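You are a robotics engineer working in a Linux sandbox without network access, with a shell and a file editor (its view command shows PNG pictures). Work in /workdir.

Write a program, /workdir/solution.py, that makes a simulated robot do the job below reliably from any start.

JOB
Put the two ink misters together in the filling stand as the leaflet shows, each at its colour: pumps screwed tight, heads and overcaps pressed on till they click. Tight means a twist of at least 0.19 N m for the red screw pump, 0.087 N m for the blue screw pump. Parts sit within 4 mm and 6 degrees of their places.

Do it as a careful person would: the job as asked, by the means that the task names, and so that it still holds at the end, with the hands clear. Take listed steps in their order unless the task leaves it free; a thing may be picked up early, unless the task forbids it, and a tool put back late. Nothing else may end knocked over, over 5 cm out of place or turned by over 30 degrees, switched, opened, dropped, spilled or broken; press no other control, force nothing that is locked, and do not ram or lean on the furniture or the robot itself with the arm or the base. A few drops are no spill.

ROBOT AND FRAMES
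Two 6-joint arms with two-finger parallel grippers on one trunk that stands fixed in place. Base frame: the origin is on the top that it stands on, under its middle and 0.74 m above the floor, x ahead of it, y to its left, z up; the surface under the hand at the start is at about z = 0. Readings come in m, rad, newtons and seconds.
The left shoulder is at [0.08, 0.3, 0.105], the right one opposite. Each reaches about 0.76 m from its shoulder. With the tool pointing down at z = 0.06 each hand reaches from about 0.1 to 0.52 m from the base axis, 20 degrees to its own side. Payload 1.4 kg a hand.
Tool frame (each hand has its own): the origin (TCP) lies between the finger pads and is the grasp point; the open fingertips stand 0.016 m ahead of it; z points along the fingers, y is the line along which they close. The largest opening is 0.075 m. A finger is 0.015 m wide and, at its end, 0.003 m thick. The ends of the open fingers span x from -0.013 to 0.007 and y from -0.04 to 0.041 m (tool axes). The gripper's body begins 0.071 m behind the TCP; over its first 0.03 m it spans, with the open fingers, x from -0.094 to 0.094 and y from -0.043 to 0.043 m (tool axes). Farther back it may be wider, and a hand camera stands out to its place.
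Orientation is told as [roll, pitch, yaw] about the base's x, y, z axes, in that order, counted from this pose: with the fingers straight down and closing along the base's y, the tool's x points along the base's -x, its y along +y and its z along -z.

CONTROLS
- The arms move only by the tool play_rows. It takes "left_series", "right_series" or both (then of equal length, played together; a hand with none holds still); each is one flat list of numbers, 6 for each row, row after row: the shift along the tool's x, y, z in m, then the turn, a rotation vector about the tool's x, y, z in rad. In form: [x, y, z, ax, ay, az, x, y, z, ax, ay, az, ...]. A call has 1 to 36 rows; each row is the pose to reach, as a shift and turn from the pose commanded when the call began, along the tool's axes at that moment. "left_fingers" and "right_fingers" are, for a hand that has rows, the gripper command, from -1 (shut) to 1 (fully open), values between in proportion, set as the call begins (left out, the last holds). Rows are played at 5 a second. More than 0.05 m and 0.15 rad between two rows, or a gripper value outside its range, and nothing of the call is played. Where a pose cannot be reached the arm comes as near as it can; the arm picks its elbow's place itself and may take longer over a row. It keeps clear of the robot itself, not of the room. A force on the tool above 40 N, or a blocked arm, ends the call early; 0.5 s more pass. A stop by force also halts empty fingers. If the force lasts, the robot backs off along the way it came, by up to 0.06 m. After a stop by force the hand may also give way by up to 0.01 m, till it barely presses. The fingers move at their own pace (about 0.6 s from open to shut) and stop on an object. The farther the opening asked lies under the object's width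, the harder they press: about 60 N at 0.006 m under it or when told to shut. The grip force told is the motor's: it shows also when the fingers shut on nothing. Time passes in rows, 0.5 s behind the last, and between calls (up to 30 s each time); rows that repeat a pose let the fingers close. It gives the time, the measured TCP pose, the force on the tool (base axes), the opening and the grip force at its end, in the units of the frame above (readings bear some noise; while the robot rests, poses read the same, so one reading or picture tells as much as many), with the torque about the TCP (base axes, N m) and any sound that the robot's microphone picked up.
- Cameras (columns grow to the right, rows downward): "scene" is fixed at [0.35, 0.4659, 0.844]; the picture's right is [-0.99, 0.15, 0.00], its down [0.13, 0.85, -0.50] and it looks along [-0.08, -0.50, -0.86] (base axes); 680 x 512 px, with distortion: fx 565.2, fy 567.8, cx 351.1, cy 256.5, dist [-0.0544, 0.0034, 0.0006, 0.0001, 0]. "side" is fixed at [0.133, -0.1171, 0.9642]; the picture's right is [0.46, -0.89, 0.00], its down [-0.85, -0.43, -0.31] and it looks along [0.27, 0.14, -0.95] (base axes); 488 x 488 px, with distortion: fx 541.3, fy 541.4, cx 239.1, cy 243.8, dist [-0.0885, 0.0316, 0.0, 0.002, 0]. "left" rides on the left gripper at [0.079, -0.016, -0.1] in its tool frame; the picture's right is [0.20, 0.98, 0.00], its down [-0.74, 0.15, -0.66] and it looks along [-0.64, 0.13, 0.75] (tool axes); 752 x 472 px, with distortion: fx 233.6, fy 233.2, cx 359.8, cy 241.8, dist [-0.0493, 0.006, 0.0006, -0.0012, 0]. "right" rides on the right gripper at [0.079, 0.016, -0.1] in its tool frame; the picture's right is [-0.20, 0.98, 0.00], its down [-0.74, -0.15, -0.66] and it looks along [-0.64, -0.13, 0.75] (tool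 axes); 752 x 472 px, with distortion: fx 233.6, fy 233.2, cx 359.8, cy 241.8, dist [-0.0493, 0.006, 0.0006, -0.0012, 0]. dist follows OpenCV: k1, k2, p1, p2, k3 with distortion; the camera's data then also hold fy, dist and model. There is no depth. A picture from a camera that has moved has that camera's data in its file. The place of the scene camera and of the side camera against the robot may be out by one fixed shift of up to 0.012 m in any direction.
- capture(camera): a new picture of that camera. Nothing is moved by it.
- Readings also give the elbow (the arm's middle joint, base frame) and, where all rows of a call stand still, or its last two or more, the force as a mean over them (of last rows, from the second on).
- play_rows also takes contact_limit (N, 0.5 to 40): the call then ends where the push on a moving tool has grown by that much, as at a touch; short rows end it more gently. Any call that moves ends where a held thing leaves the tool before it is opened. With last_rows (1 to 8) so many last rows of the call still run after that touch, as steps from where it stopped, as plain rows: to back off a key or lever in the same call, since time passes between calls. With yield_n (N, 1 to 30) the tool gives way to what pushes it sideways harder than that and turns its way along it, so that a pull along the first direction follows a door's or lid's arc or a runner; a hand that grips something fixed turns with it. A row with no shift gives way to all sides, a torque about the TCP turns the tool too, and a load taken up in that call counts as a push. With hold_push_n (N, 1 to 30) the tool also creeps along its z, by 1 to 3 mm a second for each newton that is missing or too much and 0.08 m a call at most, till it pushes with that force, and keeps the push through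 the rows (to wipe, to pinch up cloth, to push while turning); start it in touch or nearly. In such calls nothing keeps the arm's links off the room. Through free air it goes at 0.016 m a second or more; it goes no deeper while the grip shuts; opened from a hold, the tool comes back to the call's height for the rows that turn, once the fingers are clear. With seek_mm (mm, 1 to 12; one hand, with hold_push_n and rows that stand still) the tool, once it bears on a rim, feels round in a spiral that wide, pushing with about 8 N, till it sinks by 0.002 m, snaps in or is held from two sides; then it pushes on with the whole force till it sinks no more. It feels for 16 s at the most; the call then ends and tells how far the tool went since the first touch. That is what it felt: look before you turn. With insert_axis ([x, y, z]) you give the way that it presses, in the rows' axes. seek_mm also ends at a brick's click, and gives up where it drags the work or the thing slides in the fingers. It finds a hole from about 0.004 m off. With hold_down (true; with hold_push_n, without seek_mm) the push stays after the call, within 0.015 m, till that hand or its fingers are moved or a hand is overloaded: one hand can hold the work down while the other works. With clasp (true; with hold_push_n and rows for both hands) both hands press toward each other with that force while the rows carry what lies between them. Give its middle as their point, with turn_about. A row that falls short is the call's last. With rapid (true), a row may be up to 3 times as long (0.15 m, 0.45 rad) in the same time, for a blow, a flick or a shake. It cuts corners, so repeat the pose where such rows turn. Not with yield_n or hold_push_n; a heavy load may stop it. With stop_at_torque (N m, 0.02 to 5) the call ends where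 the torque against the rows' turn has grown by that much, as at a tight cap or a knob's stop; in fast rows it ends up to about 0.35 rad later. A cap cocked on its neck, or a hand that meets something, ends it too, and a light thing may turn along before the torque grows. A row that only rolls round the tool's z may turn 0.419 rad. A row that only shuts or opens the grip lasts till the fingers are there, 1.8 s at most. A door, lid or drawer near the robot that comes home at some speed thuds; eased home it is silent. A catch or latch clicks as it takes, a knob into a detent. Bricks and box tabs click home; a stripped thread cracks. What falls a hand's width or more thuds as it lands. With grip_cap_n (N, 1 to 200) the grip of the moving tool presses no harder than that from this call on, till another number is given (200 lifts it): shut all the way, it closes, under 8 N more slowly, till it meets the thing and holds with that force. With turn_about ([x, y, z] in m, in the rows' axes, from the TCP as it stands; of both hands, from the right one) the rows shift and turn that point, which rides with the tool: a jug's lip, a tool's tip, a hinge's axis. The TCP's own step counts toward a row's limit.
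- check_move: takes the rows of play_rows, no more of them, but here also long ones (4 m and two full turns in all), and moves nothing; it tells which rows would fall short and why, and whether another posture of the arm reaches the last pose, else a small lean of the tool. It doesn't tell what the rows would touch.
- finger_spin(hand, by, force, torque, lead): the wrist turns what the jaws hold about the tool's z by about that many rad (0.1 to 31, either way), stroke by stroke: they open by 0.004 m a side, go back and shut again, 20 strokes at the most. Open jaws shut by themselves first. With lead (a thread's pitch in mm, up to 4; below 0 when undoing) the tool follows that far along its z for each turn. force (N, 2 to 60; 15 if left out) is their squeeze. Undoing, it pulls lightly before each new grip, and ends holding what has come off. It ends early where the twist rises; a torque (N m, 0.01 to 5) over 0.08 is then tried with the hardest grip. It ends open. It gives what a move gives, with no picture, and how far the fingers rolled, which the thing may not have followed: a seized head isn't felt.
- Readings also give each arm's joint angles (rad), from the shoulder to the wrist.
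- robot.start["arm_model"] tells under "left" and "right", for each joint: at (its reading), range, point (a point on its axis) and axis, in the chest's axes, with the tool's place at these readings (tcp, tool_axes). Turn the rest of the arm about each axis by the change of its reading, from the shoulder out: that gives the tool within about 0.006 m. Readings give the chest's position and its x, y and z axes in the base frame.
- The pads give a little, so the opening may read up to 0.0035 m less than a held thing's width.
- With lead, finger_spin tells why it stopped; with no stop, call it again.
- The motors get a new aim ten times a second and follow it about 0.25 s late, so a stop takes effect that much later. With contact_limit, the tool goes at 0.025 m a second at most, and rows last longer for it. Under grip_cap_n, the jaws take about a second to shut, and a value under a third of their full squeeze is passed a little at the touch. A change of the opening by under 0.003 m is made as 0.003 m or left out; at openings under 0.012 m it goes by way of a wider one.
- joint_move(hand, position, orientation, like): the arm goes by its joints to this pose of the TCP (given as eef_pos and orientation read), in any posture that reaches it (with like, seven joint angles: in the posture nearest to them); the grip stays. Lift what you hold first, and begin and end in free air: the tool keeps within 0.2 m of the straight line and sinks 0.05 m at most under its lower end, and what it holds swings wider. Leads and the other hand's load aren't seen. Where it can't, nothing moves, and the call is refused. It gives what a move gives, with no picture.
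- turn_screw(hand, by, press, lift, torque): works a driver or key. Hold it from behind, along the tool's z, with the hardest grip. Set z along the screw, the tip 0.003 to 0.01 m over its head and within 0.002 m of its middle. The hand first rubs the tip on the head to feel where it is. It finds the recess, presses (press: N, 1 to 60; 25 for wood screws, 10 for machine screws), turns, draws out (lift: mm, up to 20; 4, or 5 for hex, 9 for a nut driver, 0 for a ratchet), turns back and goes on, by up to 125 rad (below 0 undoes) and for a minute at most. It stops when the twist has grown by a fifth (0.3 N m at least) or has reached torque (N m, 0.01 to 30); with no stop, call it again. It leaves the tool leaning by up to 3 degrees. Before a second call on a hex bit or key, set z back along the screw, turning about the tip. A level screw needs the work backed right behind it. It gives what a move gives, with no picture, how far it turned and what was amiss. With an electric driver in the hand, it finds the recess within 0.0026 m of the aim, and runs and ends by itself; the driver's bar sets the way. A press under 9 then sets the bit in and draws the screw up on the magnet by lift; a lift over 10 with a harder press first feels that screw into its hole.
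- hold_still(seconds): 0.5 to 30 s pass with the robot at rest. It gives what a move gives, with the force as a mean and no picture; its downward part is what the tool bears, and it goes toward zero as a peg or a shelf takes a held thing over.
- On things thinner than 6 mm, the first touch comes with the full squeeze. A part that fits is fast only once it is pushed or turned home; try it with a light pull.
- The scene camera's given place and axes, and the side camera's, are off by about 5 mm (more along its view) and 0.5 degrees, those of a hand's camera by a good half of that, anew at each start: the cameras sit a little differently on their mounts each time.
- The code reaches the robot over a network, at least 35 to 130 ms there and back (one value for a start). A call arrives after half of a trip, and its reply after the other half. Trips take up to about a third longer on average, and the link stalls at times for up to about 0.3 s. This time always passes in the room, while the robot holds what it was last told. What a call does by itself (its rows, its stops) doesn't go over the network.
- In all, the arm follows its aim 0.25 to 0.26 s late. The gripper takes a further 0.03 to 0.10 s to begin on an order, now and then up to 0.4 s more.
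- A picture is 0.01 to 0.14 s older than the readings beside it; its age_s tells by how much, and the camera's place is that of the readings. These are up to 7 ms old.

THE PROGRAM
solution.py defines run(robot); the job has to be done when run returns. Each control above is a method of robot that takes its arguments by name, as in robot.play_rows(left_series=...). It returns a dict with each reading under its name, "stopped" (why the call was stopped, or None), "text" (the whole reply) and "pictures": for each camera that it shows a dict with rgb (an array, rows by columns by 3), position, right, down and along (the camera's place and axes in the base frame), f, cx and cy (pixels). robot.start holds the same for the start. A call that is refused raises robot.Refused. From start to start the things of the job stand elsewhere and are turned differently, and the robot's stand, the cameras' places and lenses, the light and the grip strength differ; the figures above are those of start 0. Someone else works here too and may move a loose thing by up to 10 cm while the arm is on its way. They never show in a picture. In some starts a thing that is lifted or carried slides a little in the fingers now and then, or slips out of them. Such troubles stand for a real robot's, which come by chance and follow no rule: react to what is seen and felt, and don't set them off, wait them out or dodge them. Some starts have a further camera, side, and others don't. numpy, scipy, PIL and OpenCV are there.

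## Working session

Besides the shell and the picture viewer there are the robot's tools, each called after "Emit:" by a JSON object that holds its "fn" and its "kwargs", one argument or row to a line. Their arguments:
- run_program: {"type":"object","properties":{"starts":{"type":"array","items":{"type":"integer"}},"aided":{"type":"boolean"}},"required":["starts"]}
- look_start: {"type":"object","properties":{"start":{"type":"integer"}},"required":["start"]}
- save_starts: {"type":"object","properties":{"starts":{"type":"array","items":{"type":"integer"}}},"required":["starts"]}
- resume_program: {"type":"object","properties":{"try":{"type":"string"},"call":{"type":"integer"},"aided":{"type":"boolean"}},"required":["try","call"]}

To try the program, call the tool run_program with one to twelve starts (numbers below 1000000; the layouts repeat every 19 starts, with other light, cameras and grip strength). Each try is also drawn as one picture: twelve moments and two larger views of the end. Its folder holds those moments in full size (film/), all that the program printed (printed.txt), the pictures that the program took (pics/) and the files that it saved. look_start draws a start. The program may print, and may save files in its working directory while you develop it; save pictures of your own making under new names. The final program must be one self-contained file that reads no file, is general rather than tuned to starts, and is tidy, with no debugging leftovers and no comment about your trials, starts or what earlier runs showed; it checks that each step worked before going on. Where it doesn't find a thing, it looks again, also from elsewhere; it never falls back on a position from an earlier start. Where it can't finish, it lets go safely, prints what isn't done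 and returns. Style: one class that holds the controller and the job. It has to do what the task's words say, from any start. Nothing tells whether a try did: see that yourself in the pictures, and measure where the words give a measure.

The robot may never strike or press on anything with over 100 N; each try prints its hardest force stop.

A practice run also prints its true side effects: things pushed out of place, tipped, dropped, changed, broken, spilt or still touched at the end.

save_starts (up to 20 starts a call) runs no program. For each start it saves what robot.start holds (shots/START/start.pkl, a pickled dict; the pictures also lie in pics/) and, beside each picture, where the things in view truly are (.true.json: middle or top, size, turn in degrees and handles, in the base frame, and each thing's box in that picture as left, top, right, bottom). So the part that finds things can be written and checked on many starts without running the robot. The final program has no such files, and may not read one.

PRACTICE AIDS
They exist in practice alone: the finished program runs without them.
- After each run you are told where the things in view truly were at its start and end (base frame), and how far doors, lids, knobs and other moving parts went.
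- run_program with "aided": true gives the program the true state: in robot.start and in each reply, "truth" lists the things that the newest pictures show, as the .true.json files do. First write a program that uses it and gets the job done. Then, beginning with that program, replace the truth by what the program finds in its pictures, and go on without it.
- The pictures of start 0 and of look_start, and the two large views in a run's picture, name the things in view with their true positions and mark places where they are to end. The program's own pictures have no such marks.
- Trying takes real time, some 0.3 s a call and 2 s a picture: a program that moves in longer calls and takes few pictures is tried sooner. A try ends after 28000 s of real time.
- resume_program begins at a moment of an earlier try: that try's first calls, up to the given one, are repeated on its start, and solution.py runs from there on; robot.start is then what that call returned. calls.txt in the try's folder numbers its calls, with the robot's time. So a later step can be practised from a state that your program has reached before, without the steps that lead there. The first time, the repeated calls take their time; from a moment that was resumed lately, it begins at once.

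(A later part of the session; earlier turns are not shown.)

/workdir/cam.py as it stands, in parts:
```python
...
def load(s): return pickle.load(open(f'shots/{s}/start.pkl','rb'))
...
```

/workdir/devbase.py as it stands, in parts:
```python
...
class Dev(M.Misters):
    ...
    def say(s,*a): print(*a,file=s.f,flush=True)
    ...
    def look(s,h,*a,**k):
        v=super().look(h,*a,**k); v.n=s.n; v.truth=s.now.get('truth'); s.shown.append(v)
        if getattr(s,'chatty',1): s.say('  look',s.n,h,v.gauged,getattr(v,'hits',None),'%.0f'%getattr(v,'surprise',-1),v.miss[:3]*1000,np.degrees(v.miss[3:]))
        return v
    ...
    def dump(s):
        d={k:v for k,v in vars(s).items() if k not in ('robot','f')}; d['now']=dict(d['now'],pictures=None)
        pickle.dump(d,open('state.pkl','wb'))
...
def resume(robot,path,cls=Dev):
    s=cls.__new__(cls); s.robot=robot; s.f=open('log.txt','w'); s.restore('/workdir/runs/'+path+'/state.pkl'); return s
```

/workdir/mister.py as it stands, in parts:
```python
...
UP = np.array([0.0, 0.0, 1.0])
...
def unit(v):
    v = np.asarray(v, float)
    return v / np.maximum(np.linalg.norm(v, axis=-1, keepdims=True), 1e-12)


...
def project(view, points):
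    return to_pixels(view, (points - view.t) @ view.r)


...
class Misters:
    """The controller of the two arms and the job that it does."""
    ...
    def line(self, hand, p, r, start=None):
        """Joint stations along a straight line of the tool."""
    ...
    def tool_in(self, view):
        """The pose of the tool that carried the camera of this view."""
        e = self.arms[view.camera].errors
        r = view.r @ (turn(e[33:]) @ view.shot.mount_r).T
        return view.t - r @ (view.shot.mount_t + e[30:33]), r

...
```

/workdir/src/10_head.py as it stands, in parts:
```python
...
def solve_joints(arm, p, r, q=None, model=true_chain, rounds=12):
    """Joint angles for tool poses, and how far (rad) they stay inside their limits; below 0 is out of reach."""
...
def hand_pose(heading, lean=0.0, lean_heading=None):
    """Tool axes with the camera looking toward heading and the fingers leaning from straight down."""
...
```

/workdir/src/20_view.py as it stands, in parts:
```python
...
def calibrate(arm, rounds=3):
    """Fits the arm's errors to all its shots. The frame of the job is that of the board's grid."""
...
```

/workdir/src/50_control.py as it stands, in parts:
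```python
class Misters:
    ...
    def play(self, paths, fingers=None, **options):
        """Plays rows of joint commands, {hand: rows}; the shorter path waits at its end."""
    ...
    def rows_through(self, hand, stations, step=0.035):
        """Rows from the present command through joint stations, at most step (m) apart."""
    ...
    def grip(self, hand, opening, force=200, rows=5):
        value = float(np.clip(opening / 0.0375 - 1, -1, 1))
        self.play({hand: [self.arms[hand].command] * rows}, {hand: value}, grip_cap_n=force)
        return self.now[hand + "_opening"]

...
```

Emit:
{"fn": "run_program", "kwargs": {
  "starts": [0,11,12]
}}

```text
start 0: the program ran to its end; ended at 22 s after 25 calls; force stops 0; side effects: none; picture: runs/006_start0/film.png
truly, at the start (base frame, m): filling stand middle [0.315, 0.053, 0.023], turned -2.0 degrees; red spray bottle middle [0.323, -0.105, 0.051], turned 79.0 degrees; blue spray bottle middle [0.385, 0.134, 0.051], turned -104.0 degrees; red screw pump middle [0.425, -0.173, 0.066], turned -90.0 degrees; red spray head middle [0.349, -0.038, 0.015], turned -115.0 degrees; red overcap middle [0.366, 0.292, 0.021], turned -88.0 degrees; blue screw pump middle [0.425, -0.107, 0.066], turned -90.0 degrees; blue spray head middle [0.287, 0.266, 0.015], turned 109.0 degrees; blue overcap middle [0.473, -0.001, 0.021], turned 166.0 degrees; pump rack middle [0.425, -0.14, 0.045], turned -90.0 degrees; mister project board middle [0.355, 0.1, 0.004], turned -90.0 degrees; mister leaflet middle [0.629, 0.09, 0.133], turned -91.0 degrees; folded teal t-shirt middle [0.326, -0.704, 0.01], turned -91.0 degrees; folded teal t-shirt middle [0.321, -0.709, 0.03], turned -89.0 degrees
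truly, at the end (base frame, m): filling stand middle [0.315, 0.053, 0.023], turned -2.0 degrees; red spray bottle middle [0.323, -0.105, 0.051], turned 79.0 degrees; blue spray bottle middle [0.385, 0.134, 0.051], turned -104.0 degrees; red screw pump middle [0.425, -0.173, 0.066], turned -90.0 degrees; red spray head middle [0.349, -0.038, 0.015], turned -115.0 degrees; red overcap middle [0.366, 0.292, 0.021], turned -88.0 degrees; blue screw pump middle [0.425, -0.107, 0.066], turned -90.0 degrees; blue spray head middle [0.287, 0.266, 0.015], turned 109.0 degrees; blue overcap middle [0.473, -0.001, 0.021], turned 166.0 degrees; pump rack middle [0.425, -0.14, 0.045], turned -90.0 degrees; mister project board middle [0.355, 0.1, 0.004], turned -90.0 degrees; folded teal t-shirt middle [0.321, -0.709, 0.03], turned -89.0 degrees; folded teal t-shirt middle [0.326, -0.704, 0.01], turned -91.0 degrees

start 11: the program ran to its end; ended at 22 s after 25 calls; force stops 0; side effects: none; picture: runs/006_start11/film.png
truly, at the start (base frame, m): filling stand middle [0.267, -0.051, 0.023], turned -91.0 degrees; red spray bottle middle [0.418, -0.02, 0.051], turned -4.0 degrees; blue spray bottle middle [0.395, 0.1, 0.051], turned -74.0 degrees; red screw pump middle [0.363, -0.325, 0.066], turned -91.0 degrees; red spray head middle [0.263, -0.236, 0.015], turned 25.0 degrees; red overcap middle [0.312, 0.134, 0.021], turned -29.0 degrees; blue screw pump middle [0.364, -0.259, 0.066], turned -91.0 degrees; blue spray head middle [0.317, -0.022, 0.015], turned -88.0 degrees; blue overcap middle [0.357, -0.097, 0.021], turned -59.0 degrees; pump rack middle [0.364, -0.292, 0.045], turned -91.0 degrees; mister project board middle [0.297,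 -0.051, 0.004], turned -91.0 degrees; mister leaflet middle [0.581, -0.05, 0.133], turned -89.0 degrees
truly, at the end (base frame, m): filling stand middle [0.267, -0.051, 0.023], turned -91.0 degrees; red spray bottle middle [0.418, -0.02, 0.051], turned -4.0 degrees; blue spray bottle middle [0.395, 0.1, 0.051], turned -74.0 degrees; red screw pump middle [0.363, -0.325, 0.066], turned -91.0 degrees; red spray head middle [0.263, -0.236, 0.015], turned 25.0 degrees; red overcap middle [0.312, 0.134, 0.021], turned -29.0 degrees; blue screw pump middle [0.364, -0.259, 0.066], turned -91.0 degrees; blue spray head middle [0.317, -0.022, 0.015], turned -88.0 degrees; blue overcap middle [0.357, -0.097, 0.021], turned -59.0 degrees; pump rack middle [0.364, -0.292, 0.045], turned -91.0 degrees; mister project board middle [0.297, -0.051, 0.004], turned -91.0 degrees; mister leaflet middle [0.581, -0.05, 0.133], turned -89.0 degrees

start 12: the program ran to its end; ended at 22 s after 25 calls; force stops 0; side effects: none; picture: runs/006_start12/film.png
truly, at the start (base frame, m): filling stand middle [0.294, 0.094, 0.023], turned -20.0 degrees; red spray bottle middle [0.439, 0.13, 0.051], turned -59.0 degrees; blue spray bottle middle [0.415, 0.356, 0.051], turned 101.0 degrees; red screw pump middle [0.425, -0.123, 0.066], turned -90.0 degrees; red spray head middle [0.346, -0.001, 0.015], turned -10.0 degrees; red overcap middle [0.348, 0.306, 0.021], turned -67.0 degrees; blue screw pump middle [0.425, -0.057, 0.066], turned -90.0 degrees; blue spray head middle [0.345, 0.201, 0.015], turned -63.0 degrees; blue overcap middle [0.432, 0.016, 0.021], turned 178.0 degrees; mister project board middle [0.355, 0.15, 0.004], turned -90.0 degrees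; pump rack middle [0.425, -0.09, 0.045], turned -90.0 degrees; mister leaflet middle [0.625, 0.15, 0.133], turned -90.0 degrees; folded teal t-shirt middle [0.326, -0.654, 0.01], turned -91.0 degrees; folded teal t-shirt middle [0.321, -0.659, 0.03], turned -89.0 degrees
truly, at the end (base frame, m): filling stand middle [0.294, 0.094, 0.023], turned -20.0 degrees; red spray bottle middle [0.439, 0.13, 0.051], turned -59.0 degrees; blue spray bottle middle [0.415, 0.356, 0.051], turned 101.0 degrees; red screw pump middle [0.425, -0.123, 0.066], turned -90.0 degrees; red spray head middle [0.346, -0.001, 0.015], turned -10.0 degrees; red overcap middle [0.348, 0.306, 0.021], turned -67.0 degrees; blue screw pump middle [0.425, -0.057, 0.066], turned -90.0 degrees; blue spray head middle [0.345, 0.201, 0.015], turned -63.0 degrees; blue overcap middle [0.432, 0.016, 0.021], turned 178.0 degrees; mister project board middle [0.355, 0.15, 0.004], turned -90.0 degrees; folded teal t-shirt middle [0.321, -0.659, 0.03], turned -89.0 degrees; pump rack middle [0.425, -0.09, 0.045], turned -90.0 degrees; folded teal t-shirt middle [0.326, -0.654, 0.01], turned -91.0 degrees; mister leaflet middle [0.625, 0.15, 0.133], turned -90.0 degrees
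```

```bash
cd /workdir; for s in 0 11 12; do cat runs/006_start$s/log.txt; done
```

```text
  look 3 left True (336, 397) 2 [-1.29 -5.02 -6.58] [ 0.51 -1.    2.43]
  look 4 right True (184, 200) 4 [3.41 0.93 4.38] [-2.12  2.71  2.64]
  look 6 left True (322, 362) 3 [0.54 4.69 0.82] [-0.26  0.08 -0.08]
  look 7 right True (109, 118) 1 [-1.34  0.64  0.36] [-0.28  0.13 -0.08]
  look 9 left True (325, 369) 3 [-0.7   1.47 -1.1 ] [-0.16  0.06  0.02]
  look 10 right True (118, 134) 4 [3.6  2.54 1.49] [-0.6   0.61  0.02]
  look 12 left True (279, 325) 0 [ 0.28 -0.03 -0.34] [ 0.04 -0.01  0.12]
  look 13 right True (158, 173) 4 [ 2.52  0.43 -0.41] [-0.38  0.25 -0.16]
  look 15 left True (197, 229) 4 [ 0.07 -1.99  0.47] [-0.03 -0.01 -0.24]
  look 16 right True (198, 218) 3 [-0.9  -2.27 -0.73] [ 0.31 -0.16  0.08]
  look 18 left True (233, 279) 1 [-0.13 -0.69 -0.16] [0.03 0.01 0.1 ]
  look 19 right True (214, 240) 1 [-0.25 -0.04 -0.86] [ 0.17 -0.01  0.02]
  look 21 left True (278, 306) 1 [ 0.08 -0.74  0.14] [0.09 0.06 0.01]
  look 22 right True (211, 223) 1 [-0.18 -0.61 -0.48] [ 0.05 -0.06 -0.08]
  look 24 left True (338, 371) 1 [-0.34  0.31 -0.06] [-0.02  0.07  0.1 ]
  look 25 right True (115, 135) 0 [-0.12  0.    0.08] [ 0.01 -0.06 -0.08]
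left base [-7.66  1.63 -3.63] [ 0.16 -0.53  0.03] off [ 0.02 -0.17  0.01 -1.06  0.25  2.36] mount [-4.62 -0.24  4.02] [-0.12  0.11 -0.05] sd [0.45 0.71 1.64] [0.08 0.07 0.28]
right base [ 8.64  5.12 -5.59] [-0.29 -1.06  0.21] off [-0.    0.22  0.25  2.76  1.58 -2.36] mount [-1.12 -0.28  0.15] [ 0.33 -0.14 -0.06] sd [0.57 0.77 1.71] [0.1  0.09 0.28]
  look 3 left True (267, 280) 4 [ 0.48  1.18 -0.55] [-0.53 -1.85  6.91]
  look 4 right True (303, 325) 2 [-0.32  7.58  1.62] [ 0.12 -1.12  4.72]
  look 6 left True (230, 242) 2 [ 2.15  0.28 -0.38] [-0.1  -0.21 -0.1 ]
  look 7 right True (258, 283) 1 [ 0.76 -1.36  0.13] [-0.14 -0.03  0.04]
  look 9 left True (318, 323) 6 [-3.57  4.56 -0.44] [-0.18  0.03  0.  ]
  look 10 right True (299, 310) 5 [2.44 4.4  0.58] [-0.19  0.07 -0.21]
  look 12 left True (325, 347) 6 [-2.71 -0.61 -1.05] [ 0.3  -0.32  0.08]
  look 13 right True (410, 437) 3 [ 1.85  1.19 -0.16] [-0.18  0.02 -0.02]
  look 15 left True (296, 312) 1 [-0.28 -0.28 -0.14] [ 0.08  0.06 -0.05]
  look 16 right True (184, 197) 0 [ 0.01 -0.16  0.07] [ 0.01 -0.04  0.07]
  look 18 left True (312, 326) 1 [ 0.27 -0.77 -0.05] [-0.01  0.09  0.11]
  look 19 right True (186, 200) 1 [-0.5   0.82  0.1 ] [ 0.01  0.04 -0.03]
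  look 21 left True (241, 246) 2 [0.46 1.05 0.12] [ 0.09  0.03 -0.09]
  look 22 right True (167, 178) 1 [-0.35 -0.7   0.11] [-0.06  0.05 -0.03]
  look 24 left True (304, 317) 1 [ 0.38 -0.07 -0.1 ] [ 0.06 -0.05 -0.18]
  look 25 right True (283, 297) 1 [ 0.49 -0.51  0.08] [ 0.1  -0.04 -0.05]
left base [ 7.84 10.46 -2.97] [ 0.09 -1.36  0.95] off [-0.01  0.27  0.04 -1.49  0.09  5.75] mount [ 2.31 -0.54 -1.4 ] [ 0.29 -0.21 -0.16] sd [0.46 0.73 1.63] [0.07 0.06 0.28]
right base [-9.52  9.78 -2.22] [-0.08 -0.96  0.68] off [ 0.01  0.24  0.02 -1.01 -0.27 -3.79] mount [-2.97  1.58 -3.16] [-0.13 -0.1  -0.14] sd [0.47 0.72 1.66] [0.08 0.07 0.28]
  look 3 left True (385, 404) 1 [-1.18  3.76  3.04] [1.26 0.35 0.95]
  look 4 right True (152, 169) 2 [ -3.7  -18.33   0.04] [ 0.83 -0.1   3.06]
  look 6 left True (307, 337) 2 [2.29 3.6  0.45] [-0.07 -0.09  0.07]
  look 7 right True (116, 133) 2 [-0.89  3.27  0.67] [ 0.02  0.15 -0.08]
  look 9 left True (318, 340) 3 [-0.68  0.46 -0.21] [ 0.15 -0.15  0.25]
  look 10 right False (75, 113) 41 [0. 0. 0.] [0. 0. 0.]
  look 12 left True (312, 329) 1 [-0.88 -0.67 -0.38] [ 0.22 -0.03 -0.08]
  look 13 right True (145, 152) 3 [ 3.93  2.63 -0.6 ] [-0.35  0.06  0.03]
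  look 15 left True (200, 219) 2 [-0.37 -0.49  0.33] [ 0.03 -0.02 -0.24]
  look 16 right True (208, 227) 1 [ 0.41 -0.77 -0.6 ] [ 0.2  -0.17  0.05]
  look 18 left True (211, 230) 2 [-0.31 -1.2   0.36] [-0.03  0.02 -0.19]
  look 19 right True (188, 212) 2 [-0.79  1.74 -0.05] [ 0.12 -0.06  0.  ]
  look 21 left True (260, 272) 1 [-0.27  0.94 -0.29] [0.03 0.06 0.03]
  look 22 right True (164, 177) 0 [-0.19 -0.43 -0.15] [-0.04 -0.02 -0.02]
  look 24 left True (345, 362) 2 [ 0.39 -0.41  0.01] [-0.09 -0.08 -0.16]
  look 25 right True (73, 93) 0 [-0.16 -0.01 -0.07] [-0.04  0.   -0.05]
left base [-2.25  9.34 -3.57] [-0.02 -1.31 -0.41] off [0.01 0.3  0.14 0.39 1.4  1.39] mount [-3.32 -2.26 -2.45] [ 0.02 -0.04  0.01] sd [0.46 0.72 1.63] [0.08 0.07 0.28]
right base [ 0.13 -9.12 -3.67] [-0.02 -1.1  -0.31] off [ 0.01  0.16  0.12  0.02 -1.17 -3.25] mount [ 2.03 -1.81 -1.54] [ 0.15  0.11 -0.05] sd [0.61 0.8  1.74] [0.11 0.09 0.28]
```

```bash
cd /workdir; cat > solution.py <<'EOF'
import sys; sys.path.insert(0,'/workdir')
from devbase import *
def run(robot):
    b=resume(robot,'006_start0')
    a=b.arms['right']; a.errors[0]-=0.02
    for s in a.shots: s.t=s.t-[0.02,0,0]
    calibrate(a)
    W=np.array([-0.005,0,0])
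    def go(h,p,r,via=True):
        q,room=solve_joints(b.arms[h],np.array(p)+W,r); b.say(h,p,'room',room)
        assert room>0
        b.play({h:np.vstack([b.rows_through(h,[q]),q,q])})
    try:
        # gripper seen by the other hand
        go('left',[0.3,0.2,0.16],hand_pose(-1.57,0.6))
        for op in (0.075,0.026):
            b.grip('right',op)
            for hd in (0,0.8,1.57,2.2,-0.8,-1.4):
                go('right',[0.28,-0.06,0.16],hand_pose(hd,0.0))
                b.look('right'); b.look('left')
        b.grip('right',0.075)
        go('right',[0.25,-0.3,0.16],hand_pose(0))
        go('right',[0.33,-0.27,0.12],hand_pose(0.9,0.7)); b.look('right')
        go('right',[0.375,-0.22,0.135],hand_pose(0.5,0.9)); b.look('right')
        go('right',[0.36,-0.17,0.145],hand_pose(0.2,0.9)); b.look('right')
        go('right',[0.32,-0.12,0.14],hand_pose(0.9,0.9)); b.look('right')
        go('right',[0.27,-0.17,0.14],hand_pose(0.9,0.9))
        go('right',[0.27,-0.16,0.07],hand_pose(0.9,0.9)); b.look('right')
        go('right',[0.25,-0.3,0.16],hand_pose(0))
        go('left',[0.27,0.36,0.16],hand_pose(0))
        go('left',[0.3,0.36,0.09],hand_pose(-0.4,0.9)); b.look('left')
        go('left',[0.38,0.33,0.08],hand_pose(-0.4,0.9)); b.look('left')
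        go('left',[0.38,0.33,0.12],hand_pose(-1.4,0.5))
        go('left',[0.37,0.30,0.07],hand_pose(-1.4,0.7)); b.look('left')
        go('left',[0.33,0.2,0.14],hand_pose(-1.2,0.2)); b.look('left')
        go('left',[0.3,0.03,0.125],hand_pose(-1.4,0.0)); b.look('left')
        go('left',[0.3,0.02,0.075],hand_pose(-1.4,0.0)); b.look('left')
    finally: b.dump()
EOF
```

```text
(no output)
```

Emit:
{"fn": "resume_program", "kwargs": {
  "try": "006_start0",
  "call": 25
}}

```text
start 0: the program crashed; ended at 44 s after 17 calls; force stops 0; side effects: none; picture: runs/007_start0/film.png
truly, at the start (base frame, m): filling stand middle [0.315, 0.053, 0.023], turned -2.0 degrees; red spray bottle middle [0.323, -0.105, 0.051], turned 79.0 degrees; blue spray bottle middle [0.385, 0.134, 0.051], turned -104.0 degrees; red screw pump middle [0.425, -0.173, 0.066], turned -90.0 degrees; red spray head middle [0.349, -0.038, 0.015], turned -115.0 degrees; red overcap middle [0.366, 0.292, 0.021], turned -88.0 degrees; blue screw pump middle [0.425, -0.107, 0.066], turned -90.0 degrees; blue spray head middle [0.287, 0.266, 0.015], turned 109.0 degrees; blue overcap middle [0.473, -0.001, 0.021], turned 166.0 degrees; pump rack middle [0.425, -0.14, 0.045], turned -90.0 degrees; mister project board middle [0.355, 0.1, 0.004], turned -90.0 degrees; mister leaflet middle [0.629, 0.09, 0.133], turned -91.0 degrees; folded teal t-shirt middle [0.326, -0.704, 0.01], turned -91.0 degrees; folded teal t-shirt middle [0.321, -0.709, 0.03], turned -89.0 degrees
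truly, at the end (base frame, m): filling stand middle [0.315, 0.053, 0.023], turned -2.0 degrees; red spray bottle middle [0.323, -0.105, 0.051], turned 79.0 degrees; blue spray bottle middle [0.385, 0.134, 0.051], turned -104.0 degrees; red screw pump middle [0.425, -0.173, 0.066], turned -90.0 degrees; red spray head middle [0.349, -0.038, 0.015], turned -115.0 degrees; red overcap middle [0.366, 0.292, 0.021], turned -88.0 degrees; blue screw pump middle [0.425, -0.107, 0.066], turned -90.0 degrees; blue spray head middle [0.287, 0.266, 0.015], turned 109.0 degrees; blue overcap middle [0.473, -0.001, 0.021], turned 166.0 degrees; pump rack middle [0.425, -0.14, 0.045], turned -90.0 degrees; mister project board middle [0.355, 0.1, 0.004], turned -90.0 degrees; mister leaflet middle [0.629, 0.09, 0.133], turned -91.0 degrees
Traceback (most recent call last):
  File "solution.py", line 19, in run
    go('right',[0.28,-0.06,0.16],hand_pose(hd,0.0))
    ~~^^^^^^^^^^^^^^^^^^^^^^^^^^^^^^^^^^^^^^^^^^^^^
  File "solution.py", line 11, in go
    assert room>0
           ^^^^^^
AssertionError
```

```bash
cd /workdir; cat runs/007_start0/log.txt; sed -i 's/-0.8,-1.4)/-0.5,-0.95)/; s/        assert room>0/        if room<0: return/' solution.py
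```

```text
left [0.3, 0.2, 0.16] room 0.18597985886829083
right [0.28, -0.06, 0.16] room 0.05542944978807651
  look 29 right True (317, 337) 5 [-1.64  0.77 -0.51] [-0.02 -0.33  0.26]
  look 30 left True (139, 160) 1 [-0.06 -0.64 -0.15] [ 0.12  0.05 -0.11]
right [0.28, -0.06, 0.16] room 0.03476931257165772
  look 32 right True (257, 288) 0 [-0.26 -0.4   0.06] [ 0.01 -0.08 -0.06]
  look 33 left True (151, 170) 1 [-0.26 -0.56 -0.18] [ 0.08  0.04 -0.  ]
right [0.28, -0.06, 0.16] room 0.05439969740319173
  look 35 right True (121, 152) 3 [-0.56  0.03 -1.22] [-0.09  0.09  0.  ]
  look 36 left True (152, 167) 0 [-0.23 -0.1  -0.1 ] [0.04 0.06 0.05]
right [0.28, -0.06, 0.16] room 0.08595044552269226
  look 38 right True (196, 227) 1 [ 0.02  0.17 -0.67] [-0.03  0.02  0.08]
  look 39 left True (147, 166) 0 [-0.05 -0.    0.02] [-0.01 -0.02  0.05]
right [0.28, -0.06, 0.16] room 0.0954077128099744
  look 41 right True (189, 211) 0 [-0.22  0.09 -0.01] [-0.01  0.03  0.05]
  look 42 left True (133, 151) 0 [-0.16 -0.23  0.17] [ 0.08 -0.06 -0.  ]
right [0.28, -0.06, 0.16] room -0.051328284822341086
```

Emit:
{"fn": "resume_program", "kwargs": {
  "try": "006_start0",
  "call": 25
}}

```text
start 0: the program ran to its end; ended at 106 s after 67 calls; force stops 0; side effects: none; picture: runs/008_start0/film.png
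truly, at the start (base frame, m): filling stand middle [0.315, 0.053, 0.023], turned -2.0 degrees; red spray bottle middle [0.323, -0.105, 0.051], turned 79.0 degrees; blue spray bottle middle [0.385, 0.134, 0.051], turned -104.0 degrees; red screw pump middle [0.425, -0.173, 0.066], turned -90.0 degrees; red spray head middle [0.349, -0.038, 0.015], turned -115.0 degrees; red overcap middle [0.366, 0.292, 0.021], turned -88.0 degrees; blue screw pump middle [0.425, -0.107, 0.066], turned -90.0 degrees; blue spray head middle [0.287, 0.266, 0.015], turned 109.0 degrees; blue overcap middle [0.473, -0.001, 0.021], turned 166.0 degrees; pump rack middle [0.425, -0.14, 0.045], turned -90.0 degrees; mister project board middle [0.355, 0.1, 0.004], turned -90.0 degrees; mister leaflet middle [0.629, 0.09, 0.133], turned -91.0 degrees; folded teal t-shirt middle [0.326, -0.704, 0.01], turned -91.0 degrees; folded teal t-shirt middle [0.321, -0.709, 0.03], turned -89.0 degrees
truly, at the end (base frame, m): filling stand middle [0.315, 0.053, 0.023], turned -2.0 degrees; red spray bottle middle [0.323, -0.105, 0.051], turned 79.0 degrees; blue spray bottle middle [0.385, 0.134, 0.051], turned -104.0 degrees; red screw pump middle [0.425, -0.173, 0.066], turned -90.0 degrees; red spray head middle [0.349, -0.038, 0.015], turned -115.0 degrees; red overcap middle [0.366, 0.292, 0.021], turned -88.0 degrees; blue screw pump middle [0.425, -0.107, 0.066], turned -90.0 degrees; blue spray head middle [0.287, 0.266, 0.015], turned 109.0 degrees; blue overcap middle [0.473, -0.001, 0.021], turned 166.0 degrees; mister project board middle [0.355, 0.1, 0.004], turned -90.0 degrees; pump rack middle [0.425, -0.14, 0.045], turned -90.0 degrees; mister leaflet middle [0.629, 0.09,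 0.133], turned -91.0 degrees; folded teal t-shirt middle [0.321, -0.709, 0.03], turned -89.0 degrees; folded teal t-shirt middle [0.326, -0.704, 0.01], turned -91.0 degrees
```

```bash
cd /workdir; tail -42 runs/008_start0/log.txt; cat > show.py <<'EOF'
import sys,pickle,numpy as np,cv2
def sheet(ims,cols,name='view/a.png'):
    h=max(i.shape[0] for i in ims); w=max(i.shape[1] for i in ims)
    ims=[np.pad(i,((0,h-i.shape[0]),(0,w-i.shape[1]),(0,0))) for i in ims]
    while len(ims)%cols: ims.append(ims[0]*0)
    cv2.imwrite(name,np.vstack([np.hstack(ims[i:i+cols]) for i in range(0,len(ims),cols)])[:,:,::-1])
def state(run): return pickle.load(open(f'/workdir/runs/{run}/state.pkl','rb'))
def tag(im,t):
    im=im.copy(); cv2.putText(im,str(t),(5,22),0,.7,(255,255,0),2); return im
def bright(im): return (255*(im/255.)**0.7).astype(np.uint8)
EOF
python3 -c "
from show import *
S=state('008_start0')['shown']
sheet([tag(bright(v.rgb),v.n) for v in S[-11:]],3)
sheet([tag(bright(v.rgb),v.n) for v in S[:24] if v.camera=='left'],3,'view/b.png')
"
```

```text
right [0.28, -0.06, 0.16] room 0.03583624152303844
  look 51 right True (263, 293) 1 [-0.01  0.1   0.29] [-0.02 -0.05 -0.12]
  look 52 left True (142, 156) 0 [-0.13 -0.27  0.05] [ 0.03  0.04 -0.03]
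right [0.28, -0.06, 0.16] room 0.05522553894046611
  look 54 right True (134, 159) 1 [-0.24 -0.5  -0.18] [ 0.01 -0.03  0.11]
  look 55 left True (151, 166) 0 [-0.14 -0.4  -0.05] [-0.    0.02 -0.01]
right [0.28, -0.06, 0.16] room 0.08645564031487707
  look 57 right True (200, 225) 0 [ 0.08 -0.01 -0.19] [-0.02 -0.   -0.02]
  look 58 left True (154, 166) 0 [-0.15 -0.35  0.07] [ 0.04 -0.04 -0.  ]
right [0.28, -0.06, 0.16] room 0.08216577455153184
  look 60 right True (231, 257) 0 [-0.33 -0.09  0.07] [ 0.08 -0.04  0.01]
  look 61 left True (123, 143) 0 [-0.06 -0.41  0.05] [ 0.04 -0.02 -0.  ]
right [0.28, -0.06, 0.16] room 0.10161843347126531
  look 63 right True (175, 192) 1 [-0.28  0.02 -0.57] [-0.05  0.08  0.  ]
  look 64 left True (126, 145) 0 [-0.13 -0.42  0.01] [ 0.07  0.   -0.01]
right [0.25, -0.3, 0.16] room 0.11700682499713388
right [0.33, -0.27, 0.12] room 0.7198688190813025
  look 68 right True (131, 138) 1 [ 0.47 -0.11 -0.14] [ 0.02 -0.03 -0.14]
right [0.375, -0.22, 0.135] room 0.7719242990360371
  look 70 right True (71, 77) 0 [ 0.45 -0.34  0.09] [-0.04 -0.01 -0.07]
right [0.36, -0.17, 0.145] room 0.7972622685309498
  look 72 right True (61, 65) 1 [-0.35  0.1  -0.45] [ 0.07  0.02 -0.09]
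right [0.32, -0.12, 0.14] room 0.7733650172619875
  look 74 right True (39, 40) 0 [-0.2   0.43  0.13] [-0.   -0.03 -0.03]
right [0.27, -0.17, 0.14] room 0.6555223184217414
right [0.27, -0.16, 0.07] room 0.38451822368572586
  look 77 right True (108, 130) 4 [ 0.68 -0.53 -0.13] [-0.02  0.1  -0.28]
right [0.25, -0.3, 0.16] room 0.1173583595618235
left [0.27, 0.36, 0.16] room 0.05984725362018506
left [0.3, 0.36, 0.09] room 0.5492473684151342
  look 81 left True (182, 211) 2 [ 0.85 -0.48  0.57] [-0.13  0.1  -0.03]
left [0.38, 0.33, 0.08] room 0.6232651279570076
  look 83 left True (140, 164) 1 [ 0.61 -0.5  -0.16] [0.07 0.04 0.08]
left [0.38, 0.33, 0.12] room 0.17392554921922798
left [0.37, 0.3, 0.07] room 0.36633544713955657
  look 86 left True (176, 203) 3 [ 0.21 -1.32  0.12] [ 0.08 -0.01 -0.2 ]
left [0.33, 0.2, 0.14] room 0.2600942330144693
  look 88 left True (195, 220) 1 [0.43 0.49 0.03] [0.06 0.01 0.1 ]
left [0.3, 0.03, 0.125] room 0.06043333852449906
  look 90 left True (96, 124) 2 [-0.26 -0.95 -0.19] [-0.06 -0.03 -0.17]
left [0.3, 0.02, 0.075] room 0.24432488831031707
  look 92 left True (81, 114) 0 [ 0.42 -0.14  0.16] [0.05 0.04 0.01]
```

View /workdir/view/a.png

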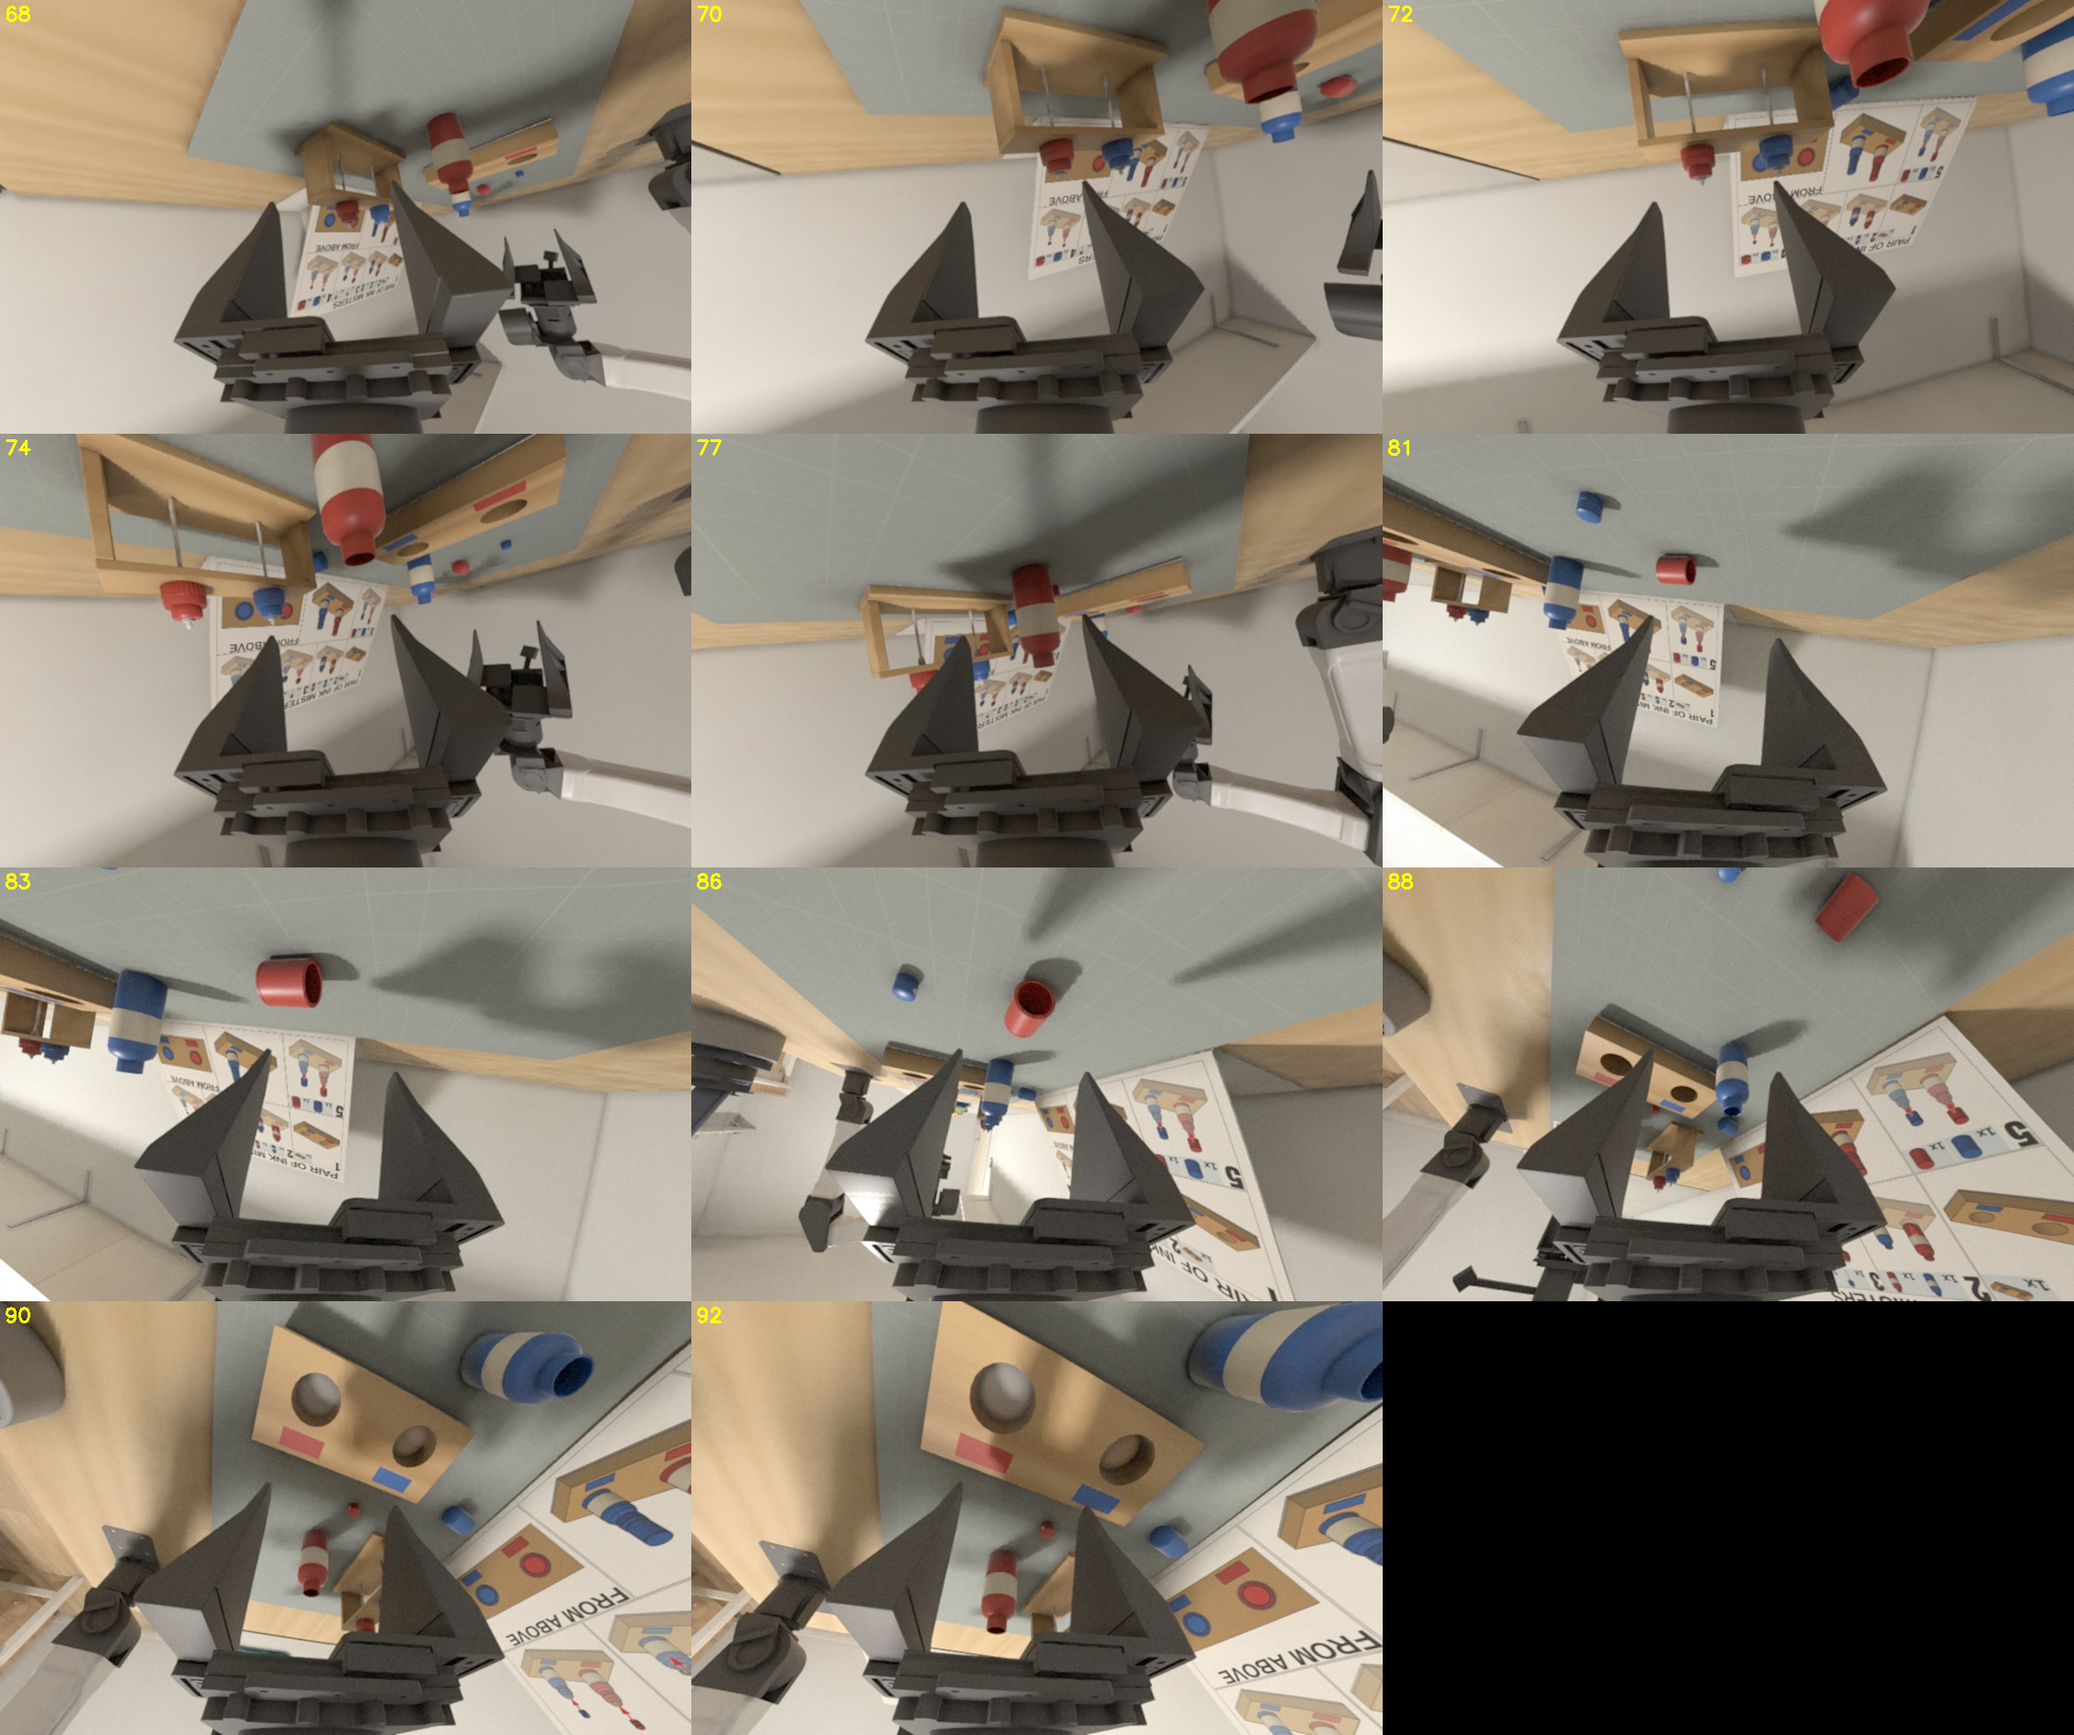

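```bash
cd /workdir; cat >> show.py <<'EOF'
from mister import project,sample,unit,UP
def plane(v,o,ex,ey,xr,yr,px=8,step=5):
    xs=np.arange(xr[0],xr[1],1/px); ys=np.arange(yr[1],yr[0],-1/px)
    P=np.asarray(o)+(xs[None,:,None]*np.asarray(ex)+ys[:,None,None]*np.asarray(ey))/1000
    uv=project(v,P).astype(np.float32); im=bright(cv2.remap(v.rgb,uv,None,cv2.INTER_CUBIC)); ov=im.copy()
    for x in range(int(np.ceil(xr[0]/step))*step,xr[1],step):
        c=int(round((x-xr[0])*px)); cv2.line(ov,(c,0),(c,len(ys)),(255,255,0) if x%(2*step)==0 else (0,255,255),1)
    for y in range(int(np.ceil(yr[0]/step))*step,yr[1],step):
        c=int(round((yr[1]-y)*px)); cv2.line(ov,(0,c),(len(xs),c),(255,255,0) if y%(2*step)==0 else (0,255,255),1)
    im=cv2.addWeighted(im,.75,ov,.25,0)
    for x in range(int(np.ceil(xr[0]/step/2))*step*2,xr[1],step*2): cv2.putText(im,str(x),(int((x-xr[0])*px),12),0,.4,(0,0,0),1)
    for y in range(int(np.ceil(yr[0]/step/2))*step*2,yr[1],step*2): cv2.putText(im,str(y),(0,int((yr[1]-y)*px)),0,.4,(0,0,0),1)
    return im
def elev(v,o,xr,yr,px=8):
    return plane(v,o,unit(np.cross(np.asarray(o)-v.t,UP)),UP,xr,yr,px)
EOF
python3 -c "
from show import *
S={v.n:v for v in state('008_start0')['shown']}
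W=np.array([-0.005,0,0])
print([(n,S[n].t) for n in (72,74,77,81,83)])
sheet([elev(S[77],W+[.323,-.105,.008],(-25,25),(-8,92)),elev(S[74],W+[.323,-.105,.008],(-25,25),(-8,92)),elev(S[74],W+[.425,-.173,.019],(-22,22),(0,100)),
np.vstack([elev(S[74],W+[.425,-.173,.082],(-22,22),(-5,35),12),elev(S[81],W+[.287,.266,.008],(-22,22),(-6,20),12)])],4)
sheet([plane(S[92],W+[.315,.053,.038],[np.cos(-.035),np.sin(-.035),0],[np.sin(.035),np.cos(.035),0],(-92,92),(-46,46),6),plane(S[83],W+[.366,.292,.021],[0,-1,0],[.55,0,.83],(-25,25),(-20,20),10)],2,'view/b.png')
"
```

```text
[(72, array([ 0.22596236, -0.18229468,  0.13953658])), (74, array([ 0.22610961, -0.2053012 ,  0.14112952])), (77, array([ 0.17346394, -0.24984462,  0.07531535])), (81, array([0.17754855, 0.38893927, 0.09304704])), (83, array([0.25023624, 0.35886247, 0.07566756]))]
```

View /workdir/view/a.png

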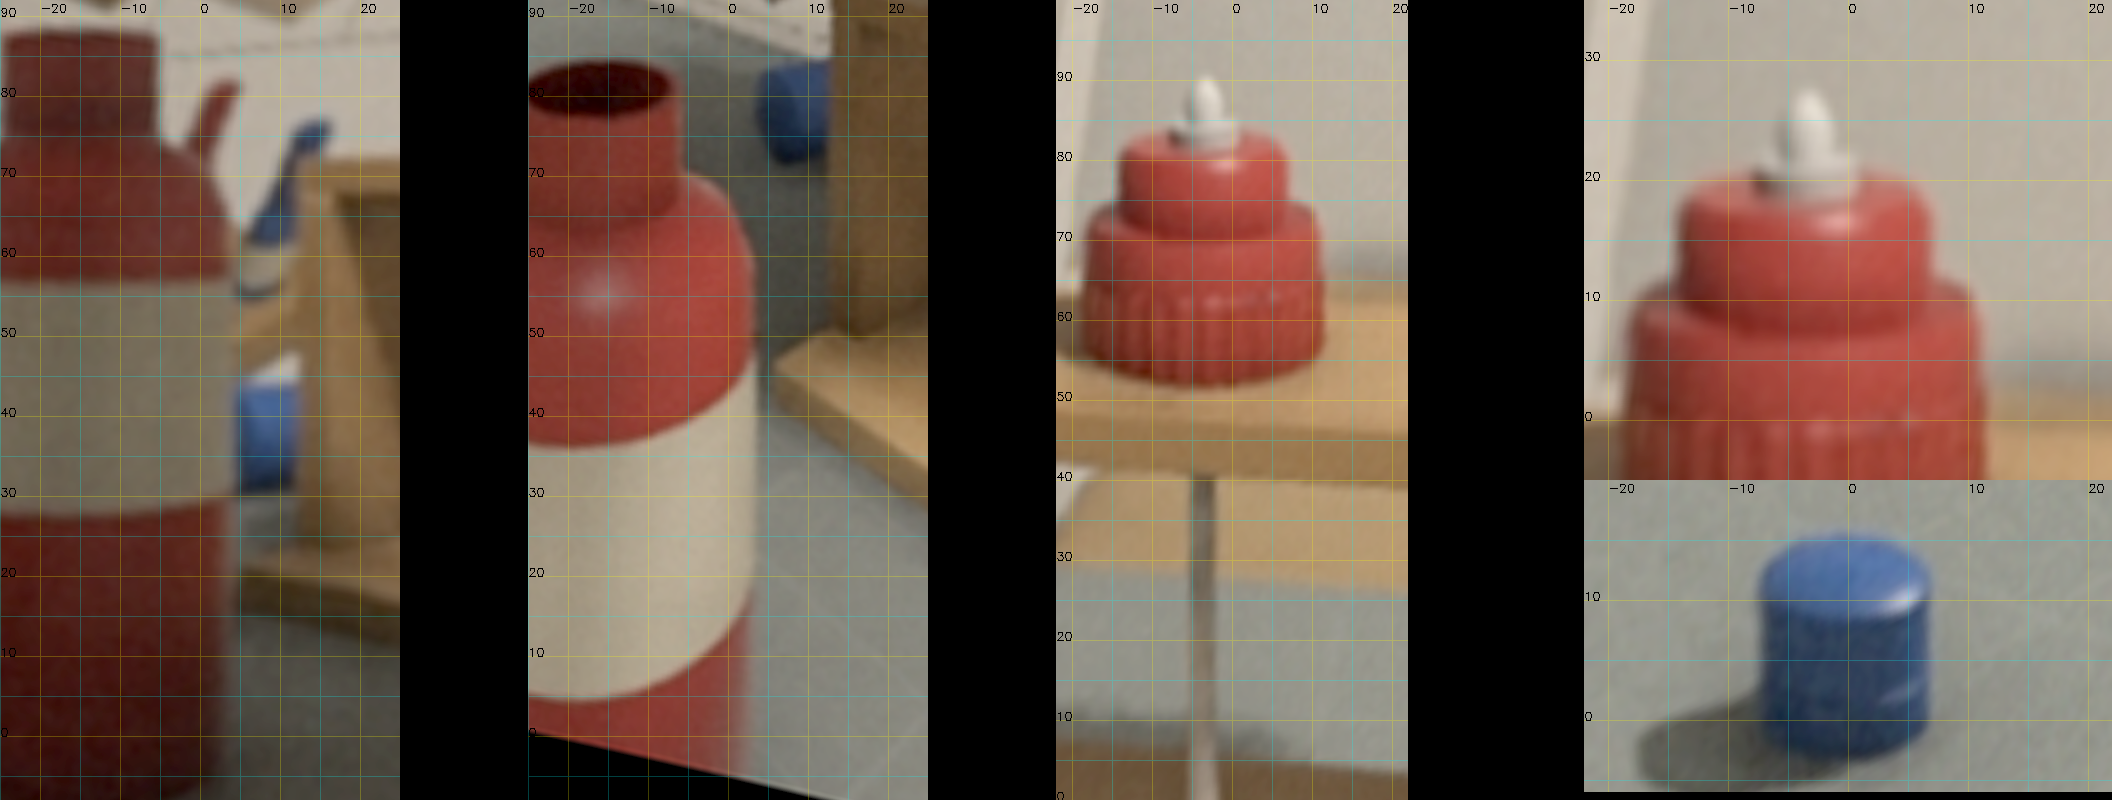

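View /workdir/view/b.png

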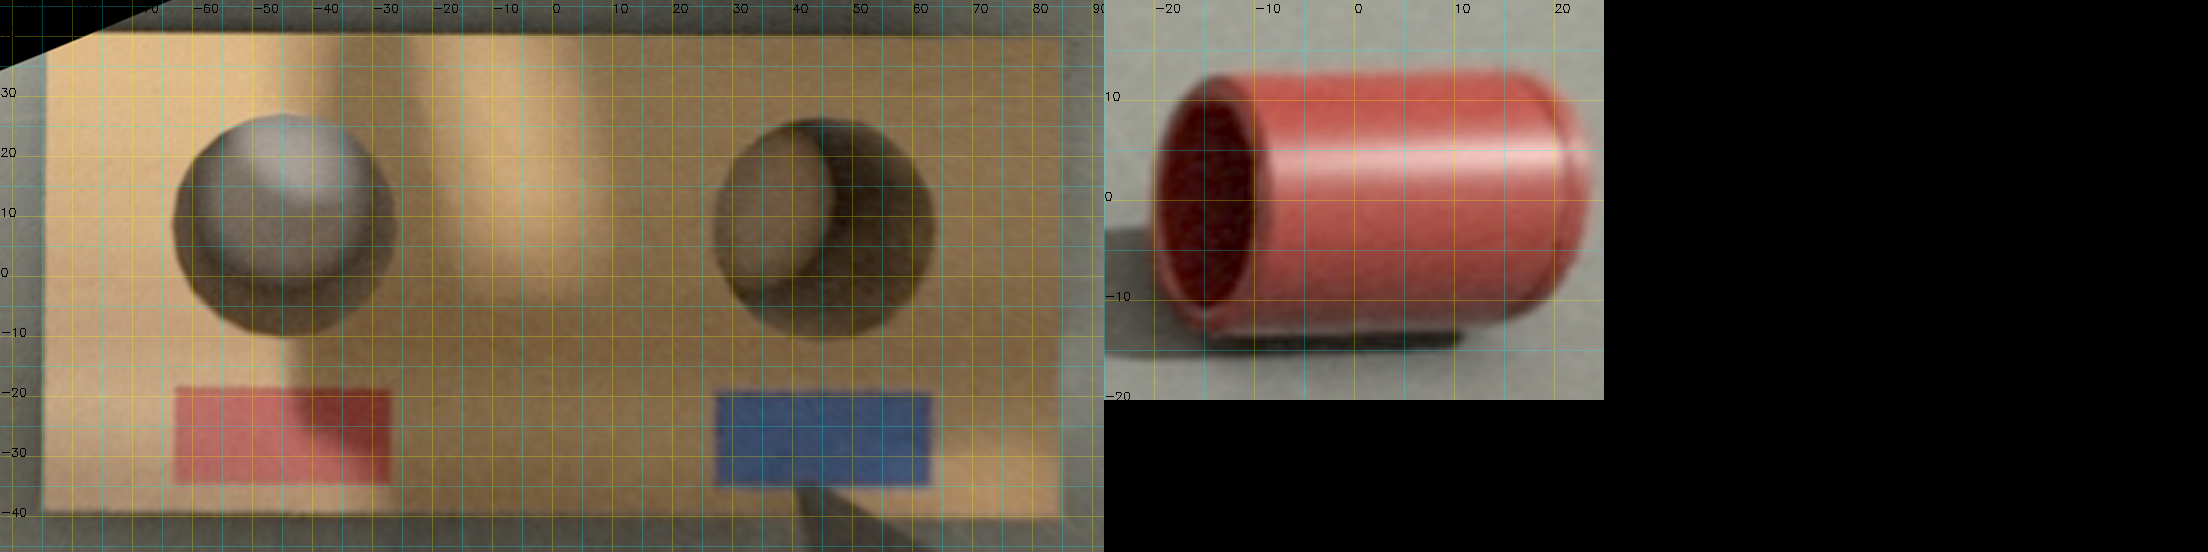

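```bash
cd /workdir; python3 -c "
from show import *
import mister as M
st=state('008_start0'); S={v.n:v for v in st['shown']}
W=np.array([-0.025,0,0])
sheet([elev(S[77],W+[.323,-.105,.008],(-22,22),(-6,90)),elev(S[74],W+[.425,-.173,.082],(-20,20),(-30,34),12),elev(S[77],W+[.425,-.173,.019],(-20,20),(-10,86)),
plane(S[74],W+[.425,-.14,.008],[0,-1,0],UP,(-85,85),(-20,110),5,10)],4)
m=M.Misters.__new__(M.Misters); m.arms=st['arms']
ims=[]
ns=sorted(S)[:24]
for k in (0,4,8,12,16,20):
    vr,vl=S[ns[k]],S[ns[k+1]]; p,r=m.tool_in(vr); p=p+[0.02,0,0]
    d=(vl.t-p)@r; print(k,d)
    ex=r[:,0] if abs(d[1])>abs(d[0]) else r[:,1]
    ims.append(plane(vl,p,ex,-r[:,2],(-120,120),(-30,230),3,10))
sheet(ims,3,'view/b.png')
"
```

```text
0 [ 0.01297525  0.38280346 -0.04103886]
4 [-0.38058334  0.03245159 -0.05441106]
8 [ 0.18951804  0.32919105 -0.04832568]
12 [ 0.03007178  0.38243018 -0.03774844]
16 [-0.37971588  0.03299543 -0.05359679]
20 [ 0.18923657  0.32784446 -0.04751951]
```

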